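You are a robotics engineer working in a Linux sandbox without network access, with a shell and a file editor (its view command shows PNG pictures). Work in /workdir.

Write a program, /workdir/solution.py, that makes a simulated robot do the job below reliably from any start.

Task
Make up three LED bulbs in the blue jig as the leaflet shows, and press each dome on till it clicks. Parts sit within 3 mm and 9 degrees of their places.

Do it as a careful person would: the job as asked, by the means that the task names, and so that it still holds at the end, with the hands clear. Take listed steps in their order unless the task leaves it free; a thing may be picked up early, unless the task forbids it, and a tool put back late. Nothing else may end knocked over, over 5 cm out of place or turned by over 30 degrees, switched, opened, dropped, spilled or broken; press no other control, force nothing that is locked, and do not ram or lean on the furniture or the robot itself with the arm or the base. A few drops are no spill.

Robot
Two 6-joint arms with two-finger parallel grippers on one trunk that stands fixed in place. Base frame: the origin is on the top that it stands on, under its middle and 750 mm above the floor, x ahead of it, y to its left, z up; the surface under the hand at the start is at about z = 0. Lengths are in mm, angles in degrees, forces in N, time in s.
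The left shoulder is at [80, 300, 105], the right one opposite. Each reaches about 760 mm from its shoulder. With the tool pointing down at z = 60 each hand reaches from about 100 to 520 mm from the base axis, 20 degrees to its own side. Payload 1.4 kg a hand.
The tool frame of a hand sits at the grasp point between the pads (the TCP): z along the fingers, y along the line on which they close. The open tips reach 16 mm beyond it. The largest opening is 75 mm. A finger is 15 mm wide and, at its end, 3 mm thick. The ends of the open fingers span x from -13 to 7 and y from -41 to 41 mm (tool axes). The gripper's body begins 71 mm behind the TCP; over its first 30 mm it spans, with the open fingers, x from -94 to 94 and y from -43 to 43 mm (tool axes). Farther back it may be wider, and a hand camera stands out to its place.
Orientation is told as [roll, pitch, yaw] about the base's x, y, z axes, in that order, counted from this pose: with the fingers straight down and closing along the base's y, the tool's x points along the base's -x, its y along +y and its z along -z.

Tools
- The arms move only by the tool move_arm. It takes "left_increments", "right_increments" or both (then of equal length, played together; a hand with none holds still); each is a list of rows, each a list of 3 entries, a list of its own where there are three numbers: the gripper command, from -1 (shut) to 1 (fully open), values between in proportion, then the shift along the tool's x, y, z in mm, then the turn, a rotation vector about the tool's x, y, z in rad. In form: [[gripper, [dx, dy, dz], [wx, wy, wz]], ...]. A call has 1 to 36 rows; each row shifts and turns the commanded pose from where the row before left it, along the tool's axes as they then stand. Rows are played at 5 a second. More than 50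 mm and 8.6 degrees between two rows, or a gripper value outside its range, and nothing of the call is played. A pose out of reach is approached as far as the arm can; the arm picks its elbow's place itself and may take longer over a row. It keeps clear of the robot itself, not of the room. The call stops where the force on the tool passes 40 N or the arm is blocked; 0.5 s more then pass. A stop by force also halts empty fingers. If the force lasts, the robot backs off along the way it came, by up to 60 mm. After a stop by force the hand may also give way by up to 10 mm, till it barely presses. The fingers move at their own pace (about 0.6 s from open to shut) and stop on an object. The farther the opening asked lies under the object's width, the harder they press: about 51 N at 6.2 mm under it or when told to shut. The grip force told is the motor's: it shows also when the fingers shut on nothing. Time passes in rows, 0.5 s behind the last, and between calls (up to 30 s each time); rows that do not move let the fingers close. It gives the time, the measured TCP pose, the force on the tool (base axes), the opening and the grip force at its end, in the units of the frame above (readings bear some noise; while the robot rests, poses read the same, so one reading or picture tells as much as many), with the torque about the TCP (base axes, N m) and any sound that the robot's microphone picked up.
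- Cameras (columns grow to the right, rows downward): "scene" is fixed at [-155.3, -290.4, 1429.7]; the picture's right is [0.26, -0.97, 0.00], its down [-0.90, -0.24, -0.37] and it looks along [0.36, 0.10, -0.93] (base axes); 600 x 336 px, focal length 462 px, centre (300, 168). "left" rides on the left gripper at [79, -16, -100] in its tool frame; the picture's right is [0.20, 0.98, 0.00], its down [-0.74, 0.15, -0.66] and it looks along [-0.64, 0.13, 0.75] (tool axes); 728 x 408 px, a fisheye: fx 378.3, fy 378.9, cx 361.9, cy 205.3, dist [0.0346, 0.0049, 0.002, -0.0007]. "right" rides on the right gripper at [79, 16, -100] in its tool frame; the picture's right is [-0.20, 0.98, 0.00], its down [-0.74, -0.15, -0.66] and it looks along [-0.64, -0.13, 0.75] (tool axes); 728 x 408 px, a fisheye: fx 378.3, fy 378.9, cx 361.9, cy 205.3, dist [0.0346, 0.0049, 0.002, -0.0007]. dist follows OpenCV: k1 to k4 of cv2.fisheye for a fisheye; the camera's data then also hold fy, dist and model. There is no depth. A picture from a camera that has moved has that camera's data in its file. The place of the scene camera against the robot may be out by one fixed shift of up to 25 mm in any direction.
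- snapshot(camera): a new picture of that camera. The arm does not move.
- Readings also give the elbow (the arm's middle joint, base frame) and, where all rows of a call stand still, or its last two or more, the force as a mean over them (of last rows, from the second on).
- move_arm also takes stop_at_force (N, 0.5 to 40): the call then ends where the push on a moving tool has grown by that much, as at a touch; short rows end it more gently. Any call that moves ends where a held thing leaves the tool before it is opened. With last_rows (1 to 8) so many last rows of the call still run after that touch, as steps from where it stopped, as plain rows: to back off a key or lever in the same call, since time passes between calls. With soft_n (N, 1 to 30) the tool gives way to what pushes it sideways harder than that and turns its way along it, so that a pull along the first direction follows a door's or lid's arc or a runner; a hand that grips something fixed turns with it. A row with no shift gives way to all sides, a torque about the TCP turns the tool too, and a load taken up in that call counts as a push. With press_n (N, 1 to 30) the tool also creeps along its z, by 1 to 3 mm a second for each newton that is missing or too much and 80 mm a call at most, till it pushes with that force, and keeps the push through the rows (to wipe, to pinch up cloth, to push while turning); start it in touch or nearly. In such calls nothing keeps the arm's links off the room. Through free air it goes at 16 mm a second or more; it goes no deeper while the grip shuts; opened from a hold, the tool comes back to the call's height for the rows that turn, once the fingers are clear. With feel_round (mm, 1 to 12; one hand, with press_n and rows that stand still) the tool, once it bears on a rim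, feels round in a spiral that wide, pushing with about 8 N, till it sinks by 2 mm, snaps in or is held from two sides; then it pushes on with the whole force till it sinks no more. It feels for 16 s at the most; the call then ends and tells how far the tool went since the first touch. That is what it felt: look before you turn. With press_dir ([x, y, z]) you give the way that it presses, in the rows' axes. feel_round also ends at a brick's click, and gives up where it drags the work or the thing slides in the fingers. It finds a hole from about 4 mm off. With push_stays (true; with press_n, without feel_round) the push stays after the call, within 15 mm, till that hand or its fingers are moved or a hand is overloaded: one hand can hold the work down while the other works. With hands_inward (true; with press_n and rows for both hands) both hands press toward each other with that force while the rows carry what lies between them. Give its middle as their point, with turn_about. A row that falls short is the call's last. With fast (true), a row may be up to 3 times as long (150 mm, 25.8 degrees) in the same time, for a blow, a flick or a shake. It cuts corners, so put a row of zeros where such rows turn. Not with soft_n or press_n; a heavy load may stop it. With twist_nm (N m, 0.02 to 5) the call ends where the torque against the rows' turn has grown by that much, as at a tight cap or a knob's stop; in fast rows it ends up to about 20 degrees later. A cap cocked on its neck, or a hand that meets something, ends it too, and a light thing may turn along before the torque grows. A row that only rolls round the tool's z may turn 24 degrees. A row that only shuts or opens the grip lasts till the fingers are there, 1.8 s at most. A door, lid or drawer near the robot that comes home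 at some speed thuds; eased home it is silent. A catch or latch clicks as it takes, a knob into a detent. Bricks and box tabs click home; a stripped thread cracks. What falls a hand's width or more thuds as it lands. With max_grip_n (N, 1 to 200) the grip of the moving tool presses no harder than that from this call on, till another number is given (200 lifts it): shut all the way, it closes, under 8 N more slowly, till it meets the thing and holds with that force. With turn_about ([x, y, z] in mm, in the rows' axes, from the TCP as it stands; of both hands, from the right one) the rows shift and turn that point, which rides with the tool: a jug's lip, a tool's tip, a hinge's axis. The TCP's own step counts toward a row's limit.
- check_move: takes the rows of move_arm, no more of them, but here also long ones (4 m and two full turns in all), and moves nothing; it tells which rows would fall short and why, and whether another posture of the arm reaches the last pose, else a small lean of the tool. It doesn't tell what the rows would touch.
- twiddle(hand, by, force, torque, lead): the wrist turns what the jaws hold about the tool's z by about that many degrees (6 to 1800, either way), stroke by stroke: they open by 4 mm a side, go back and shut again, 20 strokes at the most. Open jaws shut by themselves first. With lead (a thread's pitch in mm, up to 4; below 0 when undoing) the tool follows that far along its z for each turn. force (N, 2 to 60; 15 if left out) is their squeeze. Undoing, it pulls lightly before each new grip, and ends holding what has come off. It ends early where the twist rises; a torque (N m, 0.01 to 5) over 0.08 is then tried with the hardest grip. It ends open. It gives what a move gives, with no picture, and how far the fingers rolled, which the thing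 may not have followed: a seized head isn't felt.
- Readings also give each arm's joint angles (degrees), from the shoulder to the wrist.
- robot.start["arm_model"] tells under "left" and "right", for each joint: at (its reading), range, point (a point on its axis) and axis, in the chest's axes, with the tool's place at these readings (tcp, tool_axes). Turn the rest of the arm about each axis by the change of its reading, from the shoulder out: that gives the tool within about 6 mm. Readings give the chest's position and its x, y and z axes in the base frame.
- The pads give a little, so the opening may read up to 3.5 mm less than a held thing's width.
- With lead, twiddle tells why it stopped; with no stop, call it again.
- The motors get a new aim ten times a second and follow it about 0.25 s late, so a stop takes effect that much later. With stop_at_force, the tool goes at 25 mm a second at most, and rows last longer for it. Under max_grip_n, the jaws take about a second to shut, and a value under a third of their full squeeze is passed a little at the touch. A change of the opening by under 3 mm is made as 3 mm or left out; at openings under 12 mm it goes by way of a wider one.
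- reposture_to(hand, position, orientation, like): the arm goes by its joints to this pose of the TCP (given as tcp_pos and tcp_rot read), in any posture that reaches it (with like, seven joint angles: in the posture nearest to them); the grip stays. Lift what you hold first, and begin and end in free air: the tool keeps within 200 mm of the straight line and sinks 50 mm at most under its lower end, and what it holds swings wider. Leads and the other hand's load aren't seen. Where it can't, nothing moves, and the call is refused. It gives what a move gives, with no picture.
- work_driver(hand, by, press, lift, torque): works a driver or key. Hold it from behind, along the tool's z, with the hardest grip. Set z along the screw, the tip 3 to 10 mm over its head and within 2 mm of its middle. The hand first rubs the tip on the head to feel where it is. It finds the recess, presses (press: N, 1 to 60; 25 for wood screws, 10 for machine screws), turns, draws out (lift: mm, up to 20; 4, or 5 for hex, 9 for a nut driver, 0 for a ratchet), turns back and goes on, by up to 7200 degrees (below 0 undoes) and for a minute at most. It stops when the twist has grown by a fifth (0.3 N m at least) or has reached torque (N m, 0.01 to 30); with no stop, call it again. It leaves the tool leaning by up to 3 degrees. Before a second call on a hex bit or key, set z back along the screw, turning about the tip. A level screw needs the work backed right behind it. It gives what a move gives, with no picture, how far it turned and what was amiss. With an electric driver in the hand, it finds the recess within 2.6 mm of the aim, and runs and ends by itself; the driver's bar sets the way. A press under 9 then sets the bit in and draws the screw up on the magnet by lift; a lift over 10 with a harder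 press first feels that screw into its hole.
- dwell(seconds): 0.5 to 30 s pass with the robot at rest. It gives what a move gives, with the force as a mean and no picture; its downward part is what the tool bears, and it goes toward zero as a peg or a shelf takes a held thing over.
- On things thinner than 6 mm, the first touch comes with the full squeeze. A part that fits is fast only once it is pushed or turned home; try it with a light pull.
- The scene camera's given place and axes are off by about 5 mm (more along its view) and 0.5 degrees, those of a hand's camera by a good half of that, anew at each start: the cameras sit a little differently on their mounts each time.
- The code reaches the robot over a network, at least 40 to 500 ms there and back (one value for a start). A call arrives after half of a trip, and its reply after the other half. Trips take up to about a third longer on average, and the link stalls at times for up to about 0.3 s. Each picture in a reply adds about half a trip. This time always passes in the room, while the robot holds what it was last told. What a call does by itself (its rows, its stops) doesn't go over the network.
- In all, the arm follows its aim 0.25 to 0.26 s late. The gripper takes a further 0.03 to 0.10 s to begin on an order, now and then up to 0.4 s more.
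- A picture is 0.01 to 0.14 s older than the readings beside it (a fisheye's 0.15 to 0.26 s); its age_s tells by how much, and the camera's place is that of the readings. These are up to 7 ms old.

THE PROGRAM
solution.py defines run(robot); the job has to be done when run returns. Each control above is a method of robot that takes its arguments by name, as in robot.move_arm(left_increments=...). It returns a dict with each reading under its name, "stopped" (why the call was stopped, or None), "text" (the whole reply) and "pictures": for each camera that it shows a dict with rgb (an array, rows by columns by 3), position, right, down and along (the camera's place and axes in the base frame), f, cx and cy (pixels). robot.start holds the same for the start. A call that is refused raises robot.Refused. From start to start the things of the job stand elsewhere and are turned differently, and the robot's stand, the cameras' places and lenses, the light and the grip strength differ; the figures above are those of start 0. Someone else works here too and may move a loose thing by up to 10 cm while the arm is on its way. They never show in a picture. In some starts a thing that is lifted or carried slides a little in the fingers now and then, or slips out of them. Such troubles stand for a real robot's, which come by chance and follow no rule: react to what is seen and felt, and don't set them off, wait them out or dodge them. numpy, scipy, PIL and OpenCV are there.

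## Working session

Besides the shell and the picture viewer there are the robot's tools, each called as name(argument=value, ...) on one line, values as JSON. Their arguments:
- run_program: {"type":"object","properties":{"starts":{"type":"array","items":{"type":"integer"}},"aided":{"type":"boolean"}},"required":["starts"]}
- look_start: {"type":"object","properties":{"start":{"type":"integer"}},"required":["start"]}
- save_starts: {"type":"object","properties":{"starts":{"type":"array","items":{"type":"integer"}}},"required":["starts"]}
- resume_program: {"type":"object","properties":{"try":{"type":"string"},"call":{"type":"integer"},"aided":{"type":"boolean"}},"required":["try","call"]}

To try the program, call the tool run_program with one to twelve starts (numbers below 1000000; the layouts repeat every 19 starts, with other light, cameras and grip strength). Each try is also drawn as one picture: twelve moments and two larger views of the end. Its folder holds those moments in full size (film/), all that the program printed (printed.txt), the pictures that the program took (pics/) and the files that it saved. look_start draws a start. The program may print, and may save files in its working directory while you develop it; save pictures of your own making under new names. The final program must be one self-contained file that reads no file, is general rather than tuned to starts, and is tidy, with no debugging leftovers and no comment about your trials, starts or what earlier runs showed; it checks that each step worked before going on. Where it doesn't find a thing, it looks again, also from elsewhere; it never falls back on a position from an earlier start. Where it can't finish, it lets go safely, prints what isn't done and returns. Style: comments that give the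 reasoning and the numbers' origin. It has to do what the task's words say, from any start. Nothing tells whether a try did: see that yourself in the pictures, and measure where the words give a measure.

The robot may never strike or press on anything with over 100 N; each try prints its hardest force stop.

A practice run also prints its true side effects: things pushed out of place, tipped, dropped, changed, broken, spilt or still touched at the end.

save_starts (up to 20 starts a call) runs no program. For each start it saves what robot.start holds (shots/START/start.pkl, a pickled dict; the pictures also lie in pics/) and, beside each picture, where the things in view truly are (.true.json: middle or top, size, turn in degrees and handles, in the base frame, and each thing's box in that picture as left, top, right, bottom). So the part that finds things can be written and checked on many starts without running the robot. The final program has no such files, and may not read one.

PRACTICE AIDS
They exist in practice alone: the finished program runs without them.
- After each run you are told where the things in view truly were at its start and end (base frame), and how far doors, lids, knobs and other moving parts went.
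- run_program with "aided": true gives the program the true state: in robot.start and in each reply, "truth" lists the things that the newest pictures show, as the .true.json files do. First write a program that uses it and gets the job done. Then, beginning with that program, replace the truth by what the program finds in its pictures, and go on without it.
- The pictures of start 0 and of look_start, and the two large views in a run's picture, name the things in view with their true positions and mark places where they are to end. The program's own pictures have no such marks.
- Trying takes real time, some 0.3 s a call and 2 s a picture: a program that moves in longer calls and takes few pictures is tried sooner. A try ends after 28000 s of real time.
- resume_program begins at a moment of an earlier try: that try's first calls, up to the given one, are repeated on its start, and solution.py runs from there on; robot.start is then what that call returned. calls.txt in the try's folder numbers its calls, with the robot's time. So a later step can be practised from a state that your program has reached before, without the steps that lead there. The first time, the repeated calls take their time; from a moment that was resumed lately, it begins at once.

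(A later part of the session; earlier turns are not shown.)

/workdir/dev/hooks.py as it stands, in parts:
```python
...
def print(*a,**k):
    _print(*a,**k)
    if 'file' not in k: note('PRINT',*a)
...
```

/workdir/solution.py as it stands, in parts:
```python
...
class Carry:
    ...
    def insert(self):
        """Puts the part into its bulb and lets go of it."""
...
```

View /workdir/runs/045_start100/film.png

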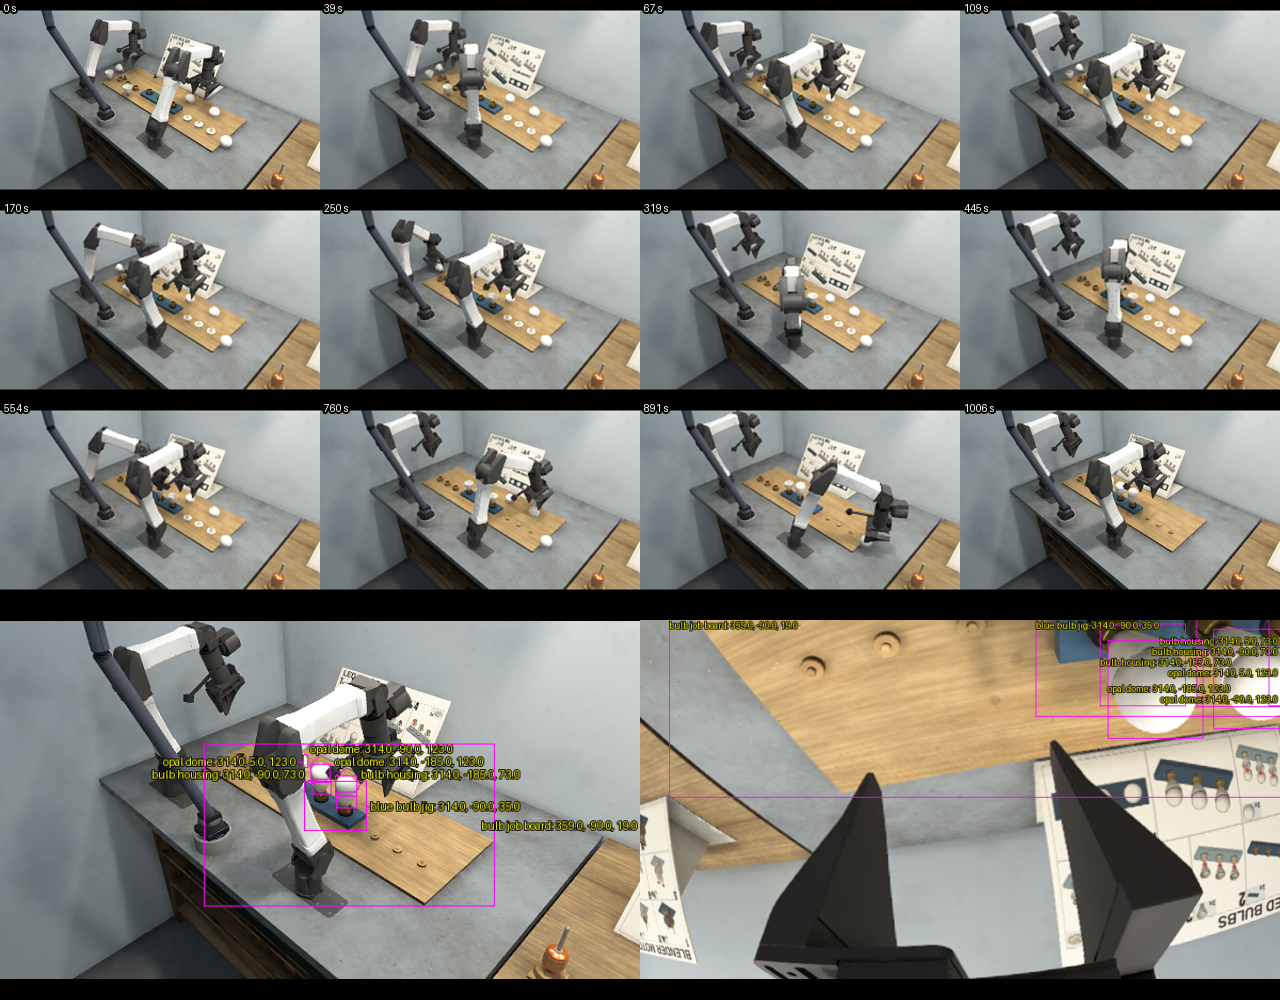

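```bash
cd /workdir && md5sum solution.py && ls runs | tail -12 && ls runs/045_start100 && cat runs/045_start100/printed.txt | head -60 && ls runs/045_start100/pics | wc -l && ls runs/045_start100/film
```

```text
b46995ae89cccfc55bc7916714f82bdd  solution.py
042_start84
042_start85
043_start75
044_start79
045_start100
045_start101
045_start102
045_start103
045_start104
045_start105
045_start106
045_start107
calls.txt
film
film.png
pics
printed.txt
solution.py
Setback: stopped in row 8 (right hand): the held thing left the tool; the commanded pose is now the measured one
172
00_0s.png
01_39s.png
02_67s.png
03_109s.png
04_170s.png
05_250s.png
06_319s.png
07_445s.png
08_554s.png
09_760s.png
10_891s.png
11_1006s.png
```

```bash
cd /workdir && sed -n 1,140p solution.py
```

```text
"""Makes up three LED bulbs in the blue jig, in the leaflet's order: housings, driver boards, lamp plates, domes.

The readings are too far off for fits with a millimetre of play, so both arms first calibrate themselves on the grain
of the wooden board. The jig and the parts are then found by laying their outlines onto the edges in the hand cameras'
pictures. Each part is looked at before it is taken, measured in the fingers, lowered by feel and looked at on its
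seat; a dome counts only when it has clicked. A part that lies on its side, or that no one arm can bring to a seat, is
first set down on the board. After a mishap the part is put back or searched for, and the step is planned anew.

Lengths are in mm, angles in degrees and forces in N. Poses are 4 x 4 matrices in the base frame.
"""

from itertools import combinations, product

import cv2
import numpy as np

HANDS = ("left", "right")
EX, EY, EZ = np.eye(3)


# ---------------------------------------------------------------- geometry

def unit(v):
    v = np.asarray(v, float)
    return v / (np.linalg.norm(v, axis=-1, keepdims=True) + 1e-12)


def rotation(rotvec):
    return cv2.Rodrigues(np.asarray(rotvec, float))[0]


def rotvec(R):
    w = np.array([R[2, 1] - R[1, 2], R[0, 2] - R[2, 0], R[1, 0] - R[0, 1]]) / 2
    s, c = np.linalg.norm(w), (np.trace(R) - 1) / 2
    return cv2.Rodrigues(R)[0].ravel() if s < 1e-6 and c < 0 else w * np.arctan2(s, c) / (s + 1e-15)


def turn(axis, degrees):
    return rotation(unit(axis) * np.radians(degrees))


def between(a, b):
    """The smallest rotation that takes direction a to direction b."""
    n = np.cross(a, b)
    if np.linalg.norm(n) < 1e-9:
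        return np.eye(3) if np.dot(a, b) > 0 else turn(np.cross(a, [0.6, 0.8, 0.1]), 180)
    return rotation(unit(n) * np.arctan2(np.linalg.norm(n), np.dot(a, b)))


def angle(a, b):
    return float(np.degrees(np.arctan2(np.linalg.norm(np.cross(a, b)), np.dot(a, b))))


def bearing(v):
    return float(np.degrees(np.arctan2(v[1], v[0])))


def level(degrees):
    return np.array([np.cos(np.radians(degrees)), np.sin(np.radians(degrees)), 0.0])


def wrap(degrees, period=360.0):
    return (degrees + period / 2) % period - period / 2


def pose(R=None, p=(0, 0, 0)):
    T = np.eye(4)
    T[:3, :3] = np.eye(3) if R is None else R
    T[:3, 3] = p
    return T


def inverse(T):
    return pose(T[:3, :3].T, -T[:3, :3].T @ T[:3, 3])


def apply(T, points):
    return np.asarray(points, float) @ T[:3, :3].T + T[:3, 3]


def shifted(T, by):
    return pose(T[:3, :3], T[:3, 3] + by)


def turned(T, R, about):
    return pose(R @ T[:3, :3], R @ (T[:3, 3] - about) + about)


def nudged(T, by):
    """T shifted by by[:3] (mm) and turned about its own origin by the rotation vector by[3:] (degrees)."""
    return pose(rotation(np.radians(by[3:])) @ T[:3, :3], T[:3, 3] + by[:3])


def nudge_from(A, B):
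    return np.r_[B[:3, 3] - A[:3, 3], np.degrees(rotvec(B[:3, :3] @ A[:3, :3].T))]


def blend(A, B, t):
    return pose(A[:3, :3] @ rotation(t * rotvec(A[:3, :3].T @ B[:3, :3])), A[:3, 3] + t * (B[:3, 3] - A[:3, 3]))


def apart(A, B):
    """Distance (mm) and angle (degrees) between two poses."""
    return np.linalg.norm(A[:3, 3] - B[:3, 3]), np.degrees(np.linalg.norm(rotvec(A[:3, :3].T @ B[:3, :3])))


FINGERS_DOWN = np.diag([-1.0, 1.0, -1.0])


def tool_pose(p, heading, lean):
    """The tool at p, its camera looking toward `heading`, the fingers swung that way by `lean`."""
    return pose(turn(EZ, heading) @ turn(EY, -lean) @ FINGERS_DOWN, p)


# -------------------------------------------------------------- kinematics
# Lengths and ranges are those of robot.start["arm_model"], turned back to zero readings.

JOINT_RANGE = np.array([[-148, 173], [-88, 118], [2, 175], [-88, 88], [2, 178], [-118, 118]], float)
INWARD = {"left": -1, "right": 1}
UPPER_ARM, FOREARM, ELBOW_KINK = 264.0, np.hypot(60, 245), np.arctan2(60, 245)
WRIST_LINK = 74.0
TCP_FROM_WRIST = np.array([44.0, 0.0, 166.3])


def arm_base(hand):
    return np.array([60.0, -300.0 * INWARD[hand], 105.0])


def links(hand, q):
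    """Tool pose at the joint angles q, and the places of shoulder, elbow, forearm's end and wrist."""
    s = INWARD[hand]
    a, b, c, d, e, f = np.radians(q)
    out = np.array([np.cos(a), s * np.sin(a), 0.0])
    side = np.array([-out[1], out[0], 0.0])

    def along(t):
        return np.sin(t) * out + np.cos(t) * EZ

    shoulder = arm_base(hand) + 20 * out
    elbow = shoulder + UPPER_ARM * along(b)
```

```bash
cd /workdir && head -30 runs/045_start100/calls.txt | cut -c1-200; wc -l runs/045_start100/calls.txt; ls runs/045_start100/pics | tr '\n' ' ' | head -c 2500; echo; cat runs/045_start100/pics/$(ls runs/045_start100/pics | grep json | sed -n 40p)
```

```text
1 2.7 s move_arm
2 3.1 s snapshot
3 6.0 s move_arm
4 6.3 s snapshot
5 11.3 s move_arm
6 11.6 s snapshot
7 16.2 s move_arm
8 16.6 s snapshot
9 19.2 s move_arm
10 19.5 s snapshot
11 24.0 s move_arm
12 24.3 s snapshot
13 26.9 s move_arm
14 27.3 s snapshot
15 33.3 s move_arm
16 33.6 s snapshot
17 38.6 s move_arm
18 39.0 s snapshot
19 41.5 s move_arm
20 41.9 s snapshot
21 44.7 s move_arm
22 45.1 s snapshot
23 48.7 s move_arm
24 49.1 s snapshot
25 52.5 s move_arm
26 52.8 s snapshot
27 56.8 s move_arm
28 57.2 s snapshot
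29 61.2 s move_arm
30 63.6 s move_arm
392 runs/045_start100/calls.txt
000_left.json 000_left.png 000_right.json 000_right.png 000_scene.json 000_scene.png 002_right.json 002_right.png 005_right.json 005_right.png 008_right.json 008_right.png 010_right.json 010_right.png 013_right.json 013_right.png 016_right.json 016_right.png 018_right.json 018_right.png 021_right.json 021_right.png 024_right.json 024_right.png 026_right.json 026_right.png 029_right.json 029_right.png 031_right.json 031_right.png 034_right.json 034_right.png 036_right.json 036_right.png 040_left.json 040_left.png 043_left.json 043_left.png 045_left.json 045_left.png 048_left.json 048_left.png 051_left.json 051_left.png 054_left.json 054_left.png 056_left.json 056_left.png 059_left.json 059_left.png 061_left.json 061_left.png 064_left.json 064_left.png 066_left.json 066_left.png 071_left.json 071_left.png 081_left.json 081_left.png 092_left.json 092_left.png 095_right.json 095_right.png 104_right.json 104_right.png 114_right.json 114_right.png 118_left.json 118_left.png 128_left.json 128_left.png 136_left.json 136_left.png 138_left.json 138_left.png 141_right.json 141_right.png 144_right.json 144_right.png 155_right.json 155_right.png 158_left.json 158_left.png 160_left.json 160_left.png 163_left.json 163_left.png 165_left.json 165_left.png 169_right.json 169_right.png 171_right.json 171_right.png 181_right.json 181_right.png 188_right.json 188_right.png 190_right.json 190_right.png 193_right.json 193_right.png 195_right.json 195_right.png 203_right.json 203_right.png 212_right.json 212_right.png 216_left.json 216_left.png 224_left.json 224_left.png 235_left.json 235_left.png 237_left.json 237_left.png 245_left.json 245_left.png 256_left.json 256_left.png 259_right.json 259_right.png 268_right.json 268_right.png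 278_right.json 278_right.png 281_right.json 281_right.png 288_right.json 288_right.png 298_right.json 298_right.png 300_right.json 300_right.png 308_right.json 308_right.png 318_right.json 318_right.png 320_right.json 320_right.png 328_right.json 328_right.png 337_right.json 337_right.png 340_right.json 340_right.png 347_right.json 347_right.png 363_right.json 363_right.png 365_right.json 365_right.png 375_right.json 375_right.png 392_right.json 392_right.png 395_right.json 395_right.png 403_right.json 403_right.png 409_right.json 409_right.png 411_right.json 411_right.png 414_left.json 414_left.png 418_right.json 418_right.png 425_right.json 425_right.png 442_right.json 442_right.png 
{"position": [183.9, -234.7, 127.6], "right": [-0.933, 0.3231, -0.1585], "down": [-0.0707, 0.2673, 0.9611], "along": [0.3529, 0.9079, -0.2264], "f": 378.3, "cx": 361.9, "cy": 205.3, "fy": 378.9, "dist": [0.0346, 0.0049, 0.002, -0.0007], "model": "fisheye", "age_s": 0.19}
```

```bash
cd /workdir && grep -n "^def \|^class \|^    def " solution.py | sed -n 1,260p | awk -F'(' '{print $1}' | tr '\n' ';' | head -c 7000
```

```text
23:def unit;28:def rotation;32:def rotvec;38:def turn;42:def between;50:def angle;54:def bearing;58:def level;62:def wrap;66:def pose;73:def inverse;77:def apply;81:def shifted;85:def turned;89:def nudged;94:def nudge_from;98:def blend;102:def apart;110:def tool_pose;125:def arm_base;129:def links;136:    def along;150:def forward;154:def joints_for;175:def joint_room;180:def read_pose;194:def finger_blocks;202:class Calibration:;210:    def __init__;215:    def set;220:    def tool;223:    def joints;228:def camera_pose;233:class View:;236:    def __init__;246:    def place;250:    def _stretch;254:    def pixels;259:    def project;262:    def local_rays;269:    def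 rays;272:    def on_plane;276:    def hand_mask;286:    def mask;291:    def steepness;302:    def edge_map;314:    def shows;317:    def inside;322:def sample;331:def hsv;337:def wood_mask;342:def blue_mask;347:def green_mask;352:def yellow_mask;357:def pale_mask;372:class Grain:;375:    def __init__;381:    def places;386:def grain_of;404:def merged_grain;417:def spot_matches;442:def patch_spots;447:def patch_matches;472:def ground_slopes;479:def normal_equations;486:def adjust;520:def close_matches;527:def calibrate;534:def localise;551:class Shape:;557:    def __init__;576:    def distance;582:    def hides;590:    def contour;633:class Thing:;636:    def __init__;640:    def axis;644:    def tilt;648:    def middle;651:    def at;654:    def distance;657:    def hides;661:    def contour;669:class Trace:;672:    def __init__;686:    def strength;693:    def edges;703:def traces;708:def move_thing;712:def fit;729:def support;744:def grid;748:def vote;762:def nearest_views;763:    def remoteness;769:def scan;788:def guesses;798:def best_apart;810:def box_distance;815:class Bench:;821:    def __init__;829:    def off_board;833:    def ground;841:    def distance;847:    def bounds;854:    def places;860:def find_bench;884:def lowest;890:def colour_share;896:def edge_belief;903:def belief;909:def seated_belief;915:def search;934:def settle;951:def overlap;956:def pin_bearing;995:class Mishap;999:class Arm:;1002:    def __init__;1011:    def read;1018:    def listen;1021:    def tool_at;1025:    def tool;1028:    def slopes;1032:    def joints;1045:    def send;1068:    def ease;1082:    def reach;1092:    def press;1097:    def swing;1108:    def grip;1114:    def look;1132:def hand_balls;1145:def link_balls;1151:def placed;1155:def rod_distance;1167:class Room:;1170: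    def __init__;1176:    def gaps;1184:    def clearance;1204:    def route;1229:class Grip:;1232:    def __init__;1249:class Grasp:;1252:    def __init__;1261:    def tool;1266:def backed_off;1271:def strain;1278:def visit_cost;1294:class Goal:;1297:    def __init__;1300:    def poses;1307:class Transfer:;1310:    def __init__;1315:def best_transfer;1355:class Scene:;1358:    def __init__;1367:    def things;1370:    def missing;1373:    def lose;1379:    def parked;1382:    def at_rest;1385:    def rooms;1390:    def route;1396:    def swing;1402:    def park;1406:    def travel;1412:    def look;1416:    def watch;1440:    def survey;1459:    def confirm;1470:    def spot;1484:    def seek;1495:    def inspect;1512:    def find_pins;1537:class Carry:;1540:    def __init__;1545:    def part;1549:    def tool_for;1552:    def height;1555:    def holding;1558:    def take;1582:    def study;1602:    def move_over;1605:    def dip;1616:    def lower;1646:    def let_go;1654:    def set_down;1666:    def put_back;1672:    def line_up;1680:    def press_home;1698:    def insert;1716:class Job:;1717:    def __init__;1721:    def seats;1727:    def free_spots;1736:    def detour;1763:    def direct;1768:    def next_transfer;1785:    def take_stock;1794:    def find_lost;1805:    def advance;1821:    def recover;1837:    def attempt;1844:    def work;1863:def run;
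```

```bash
cd /workdir && cat > dev/jigstrip.py <<'EOF'
"""Montage of the jig as the hand cameras saw it through a try: python3 dev/jigstrip.py RUN_DIR OUT"""
import sys, glob, os, cv2, numpy as np
sys.path.insert(0, '/workdir')
import solution as S
run, out = sys.argv[1], sys.argv[2]
tiles = []
for f in sorted(glob.glob(run + '/pics/*_left.png') + glob.glob(run + '/pics/*_right.png')):
    n = int(os.path.basename(f)[:3])
    if n < 70: continue
    im = cv2.imread(f)
    h = cv2.cvtColor(im, cv2.COLOR_BGR2HSV)
    m = ((h[..., 0] > 98) & (h[..., 0] < 125) & (h[..., 1] > 110) & (h[..., 2] > 50)).astype(np.uint8)
    k, lab, st, cen = cv2.connectedComponentsWithStats(cv2.dilate(m, np.ones((15, 15), np.uint8)))
    if k < 2: continue
    i = 1 + np.argmax(st[1:, 4])
    if st[i, 4] < 12000: continue
    t = cv2.resize(im, (364, 204), interpolation=cv2.INTER_AREA)
    cv2.putText(t, os.path.basename(f)[:-4], (4, 14), 0, 0.45, (0, 0, 255), 1)
    tiles.append(t)
print(len(tiles))
while len(tiles) % 5: tiles.append(np.zeros_like(tiles[0]))
cv2.imwrite(out, np.vstack([np.hstack(tiles[i:i + 5]) for i in range(0, len(tiles), 5)]))
EOF
python3 dev/jigstrip.py runs/045_start100 /tmp/j100.png
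```

```text
1
```

View /tmp/j100.png

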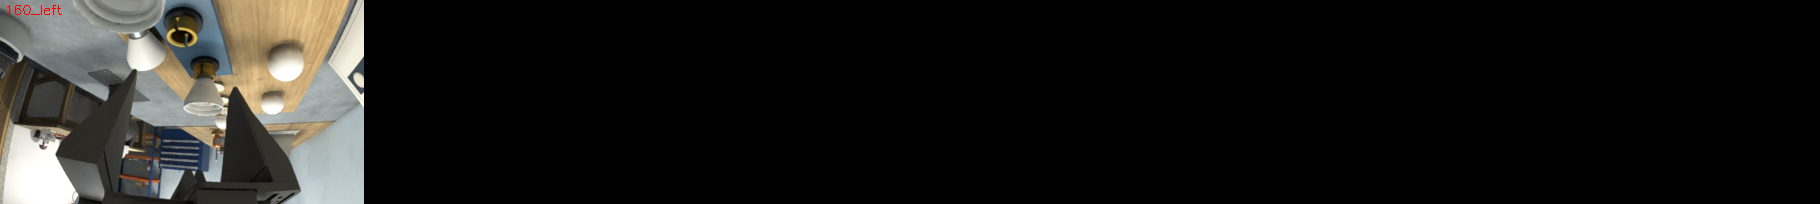

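```bash
cd /workdir && cat > dev/jigstrip.py <<'EOF'
"""Montage of the hand cameras' last pictures of a try: python3 dev/jigstrip.py RUN_DIR OUT FIRST LAST (indices from the end)"""
import sys, glob, os, cv2, numpy as np
run, out, a, b = sys.argv[1], sys.argv[2], int(sys.argv[3]), int(sys.argv[4])
fs = sorted(glob.glob(run + '/pics/*_left.png') + glob.glob(run + '/pics/*_right.png'))
fs = fs[len(fs) - a:len(fs) - b]
tiles = []
for f in fs:
    t = cv2.resize(cv2.imread(f), (364, 204), interpolation=cv2.INTER_AREA)
    cv2.putText(t, os.path.basename(f)[:-4], (4, 14), 0, 0.45, (0, 0, 255), 1)
    tiles.append(t)
while len(tiles) % 5: tiles.append(np.zeros_like(tiles[0]))
cv2.imwrite(out, np.vstack([np.hstack(tiles[i:i + 5]) for i in range(0, len(tiles), 5)]))
EOF
python3 dev/jigstrip.py runs/045_start100 /tmp/j100.png 35 10
```

```text
(no output)
```

View /tmp/j100.png

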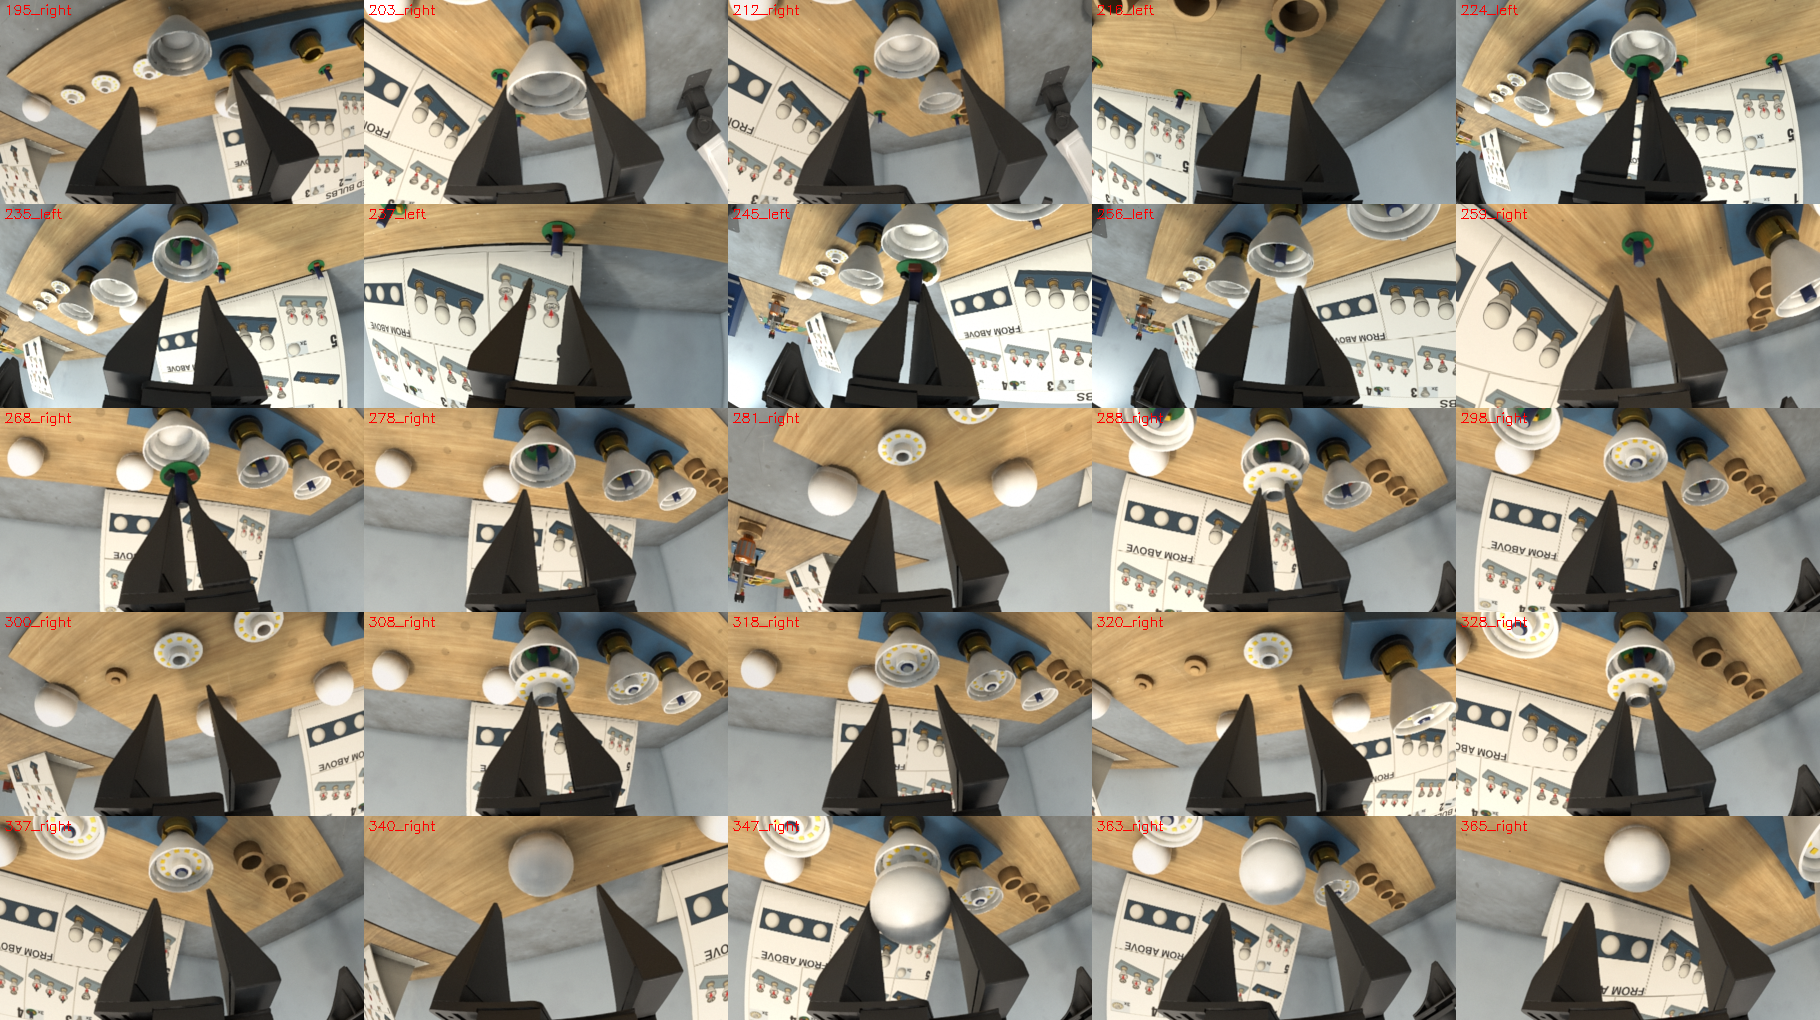

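```bash
cd /workdir && for s in 102 104 107; do python3 dev/jigstrip.py runs/045_start$s /tmp/j$s.png 22 7; done; python3 - <<'EOF'
import cv2, numpy as np
im = np.vstack([cv2.imread(f'/tmp/j{s}.png') for s in (102,104,107)])
cv2.imwrite('/tmp/jall.png', cv2.resize(im, None, fx=0.85, fy=0.85, interpolation=cv2.INTER_AREA))
EOF
```

```text
(no output)
```

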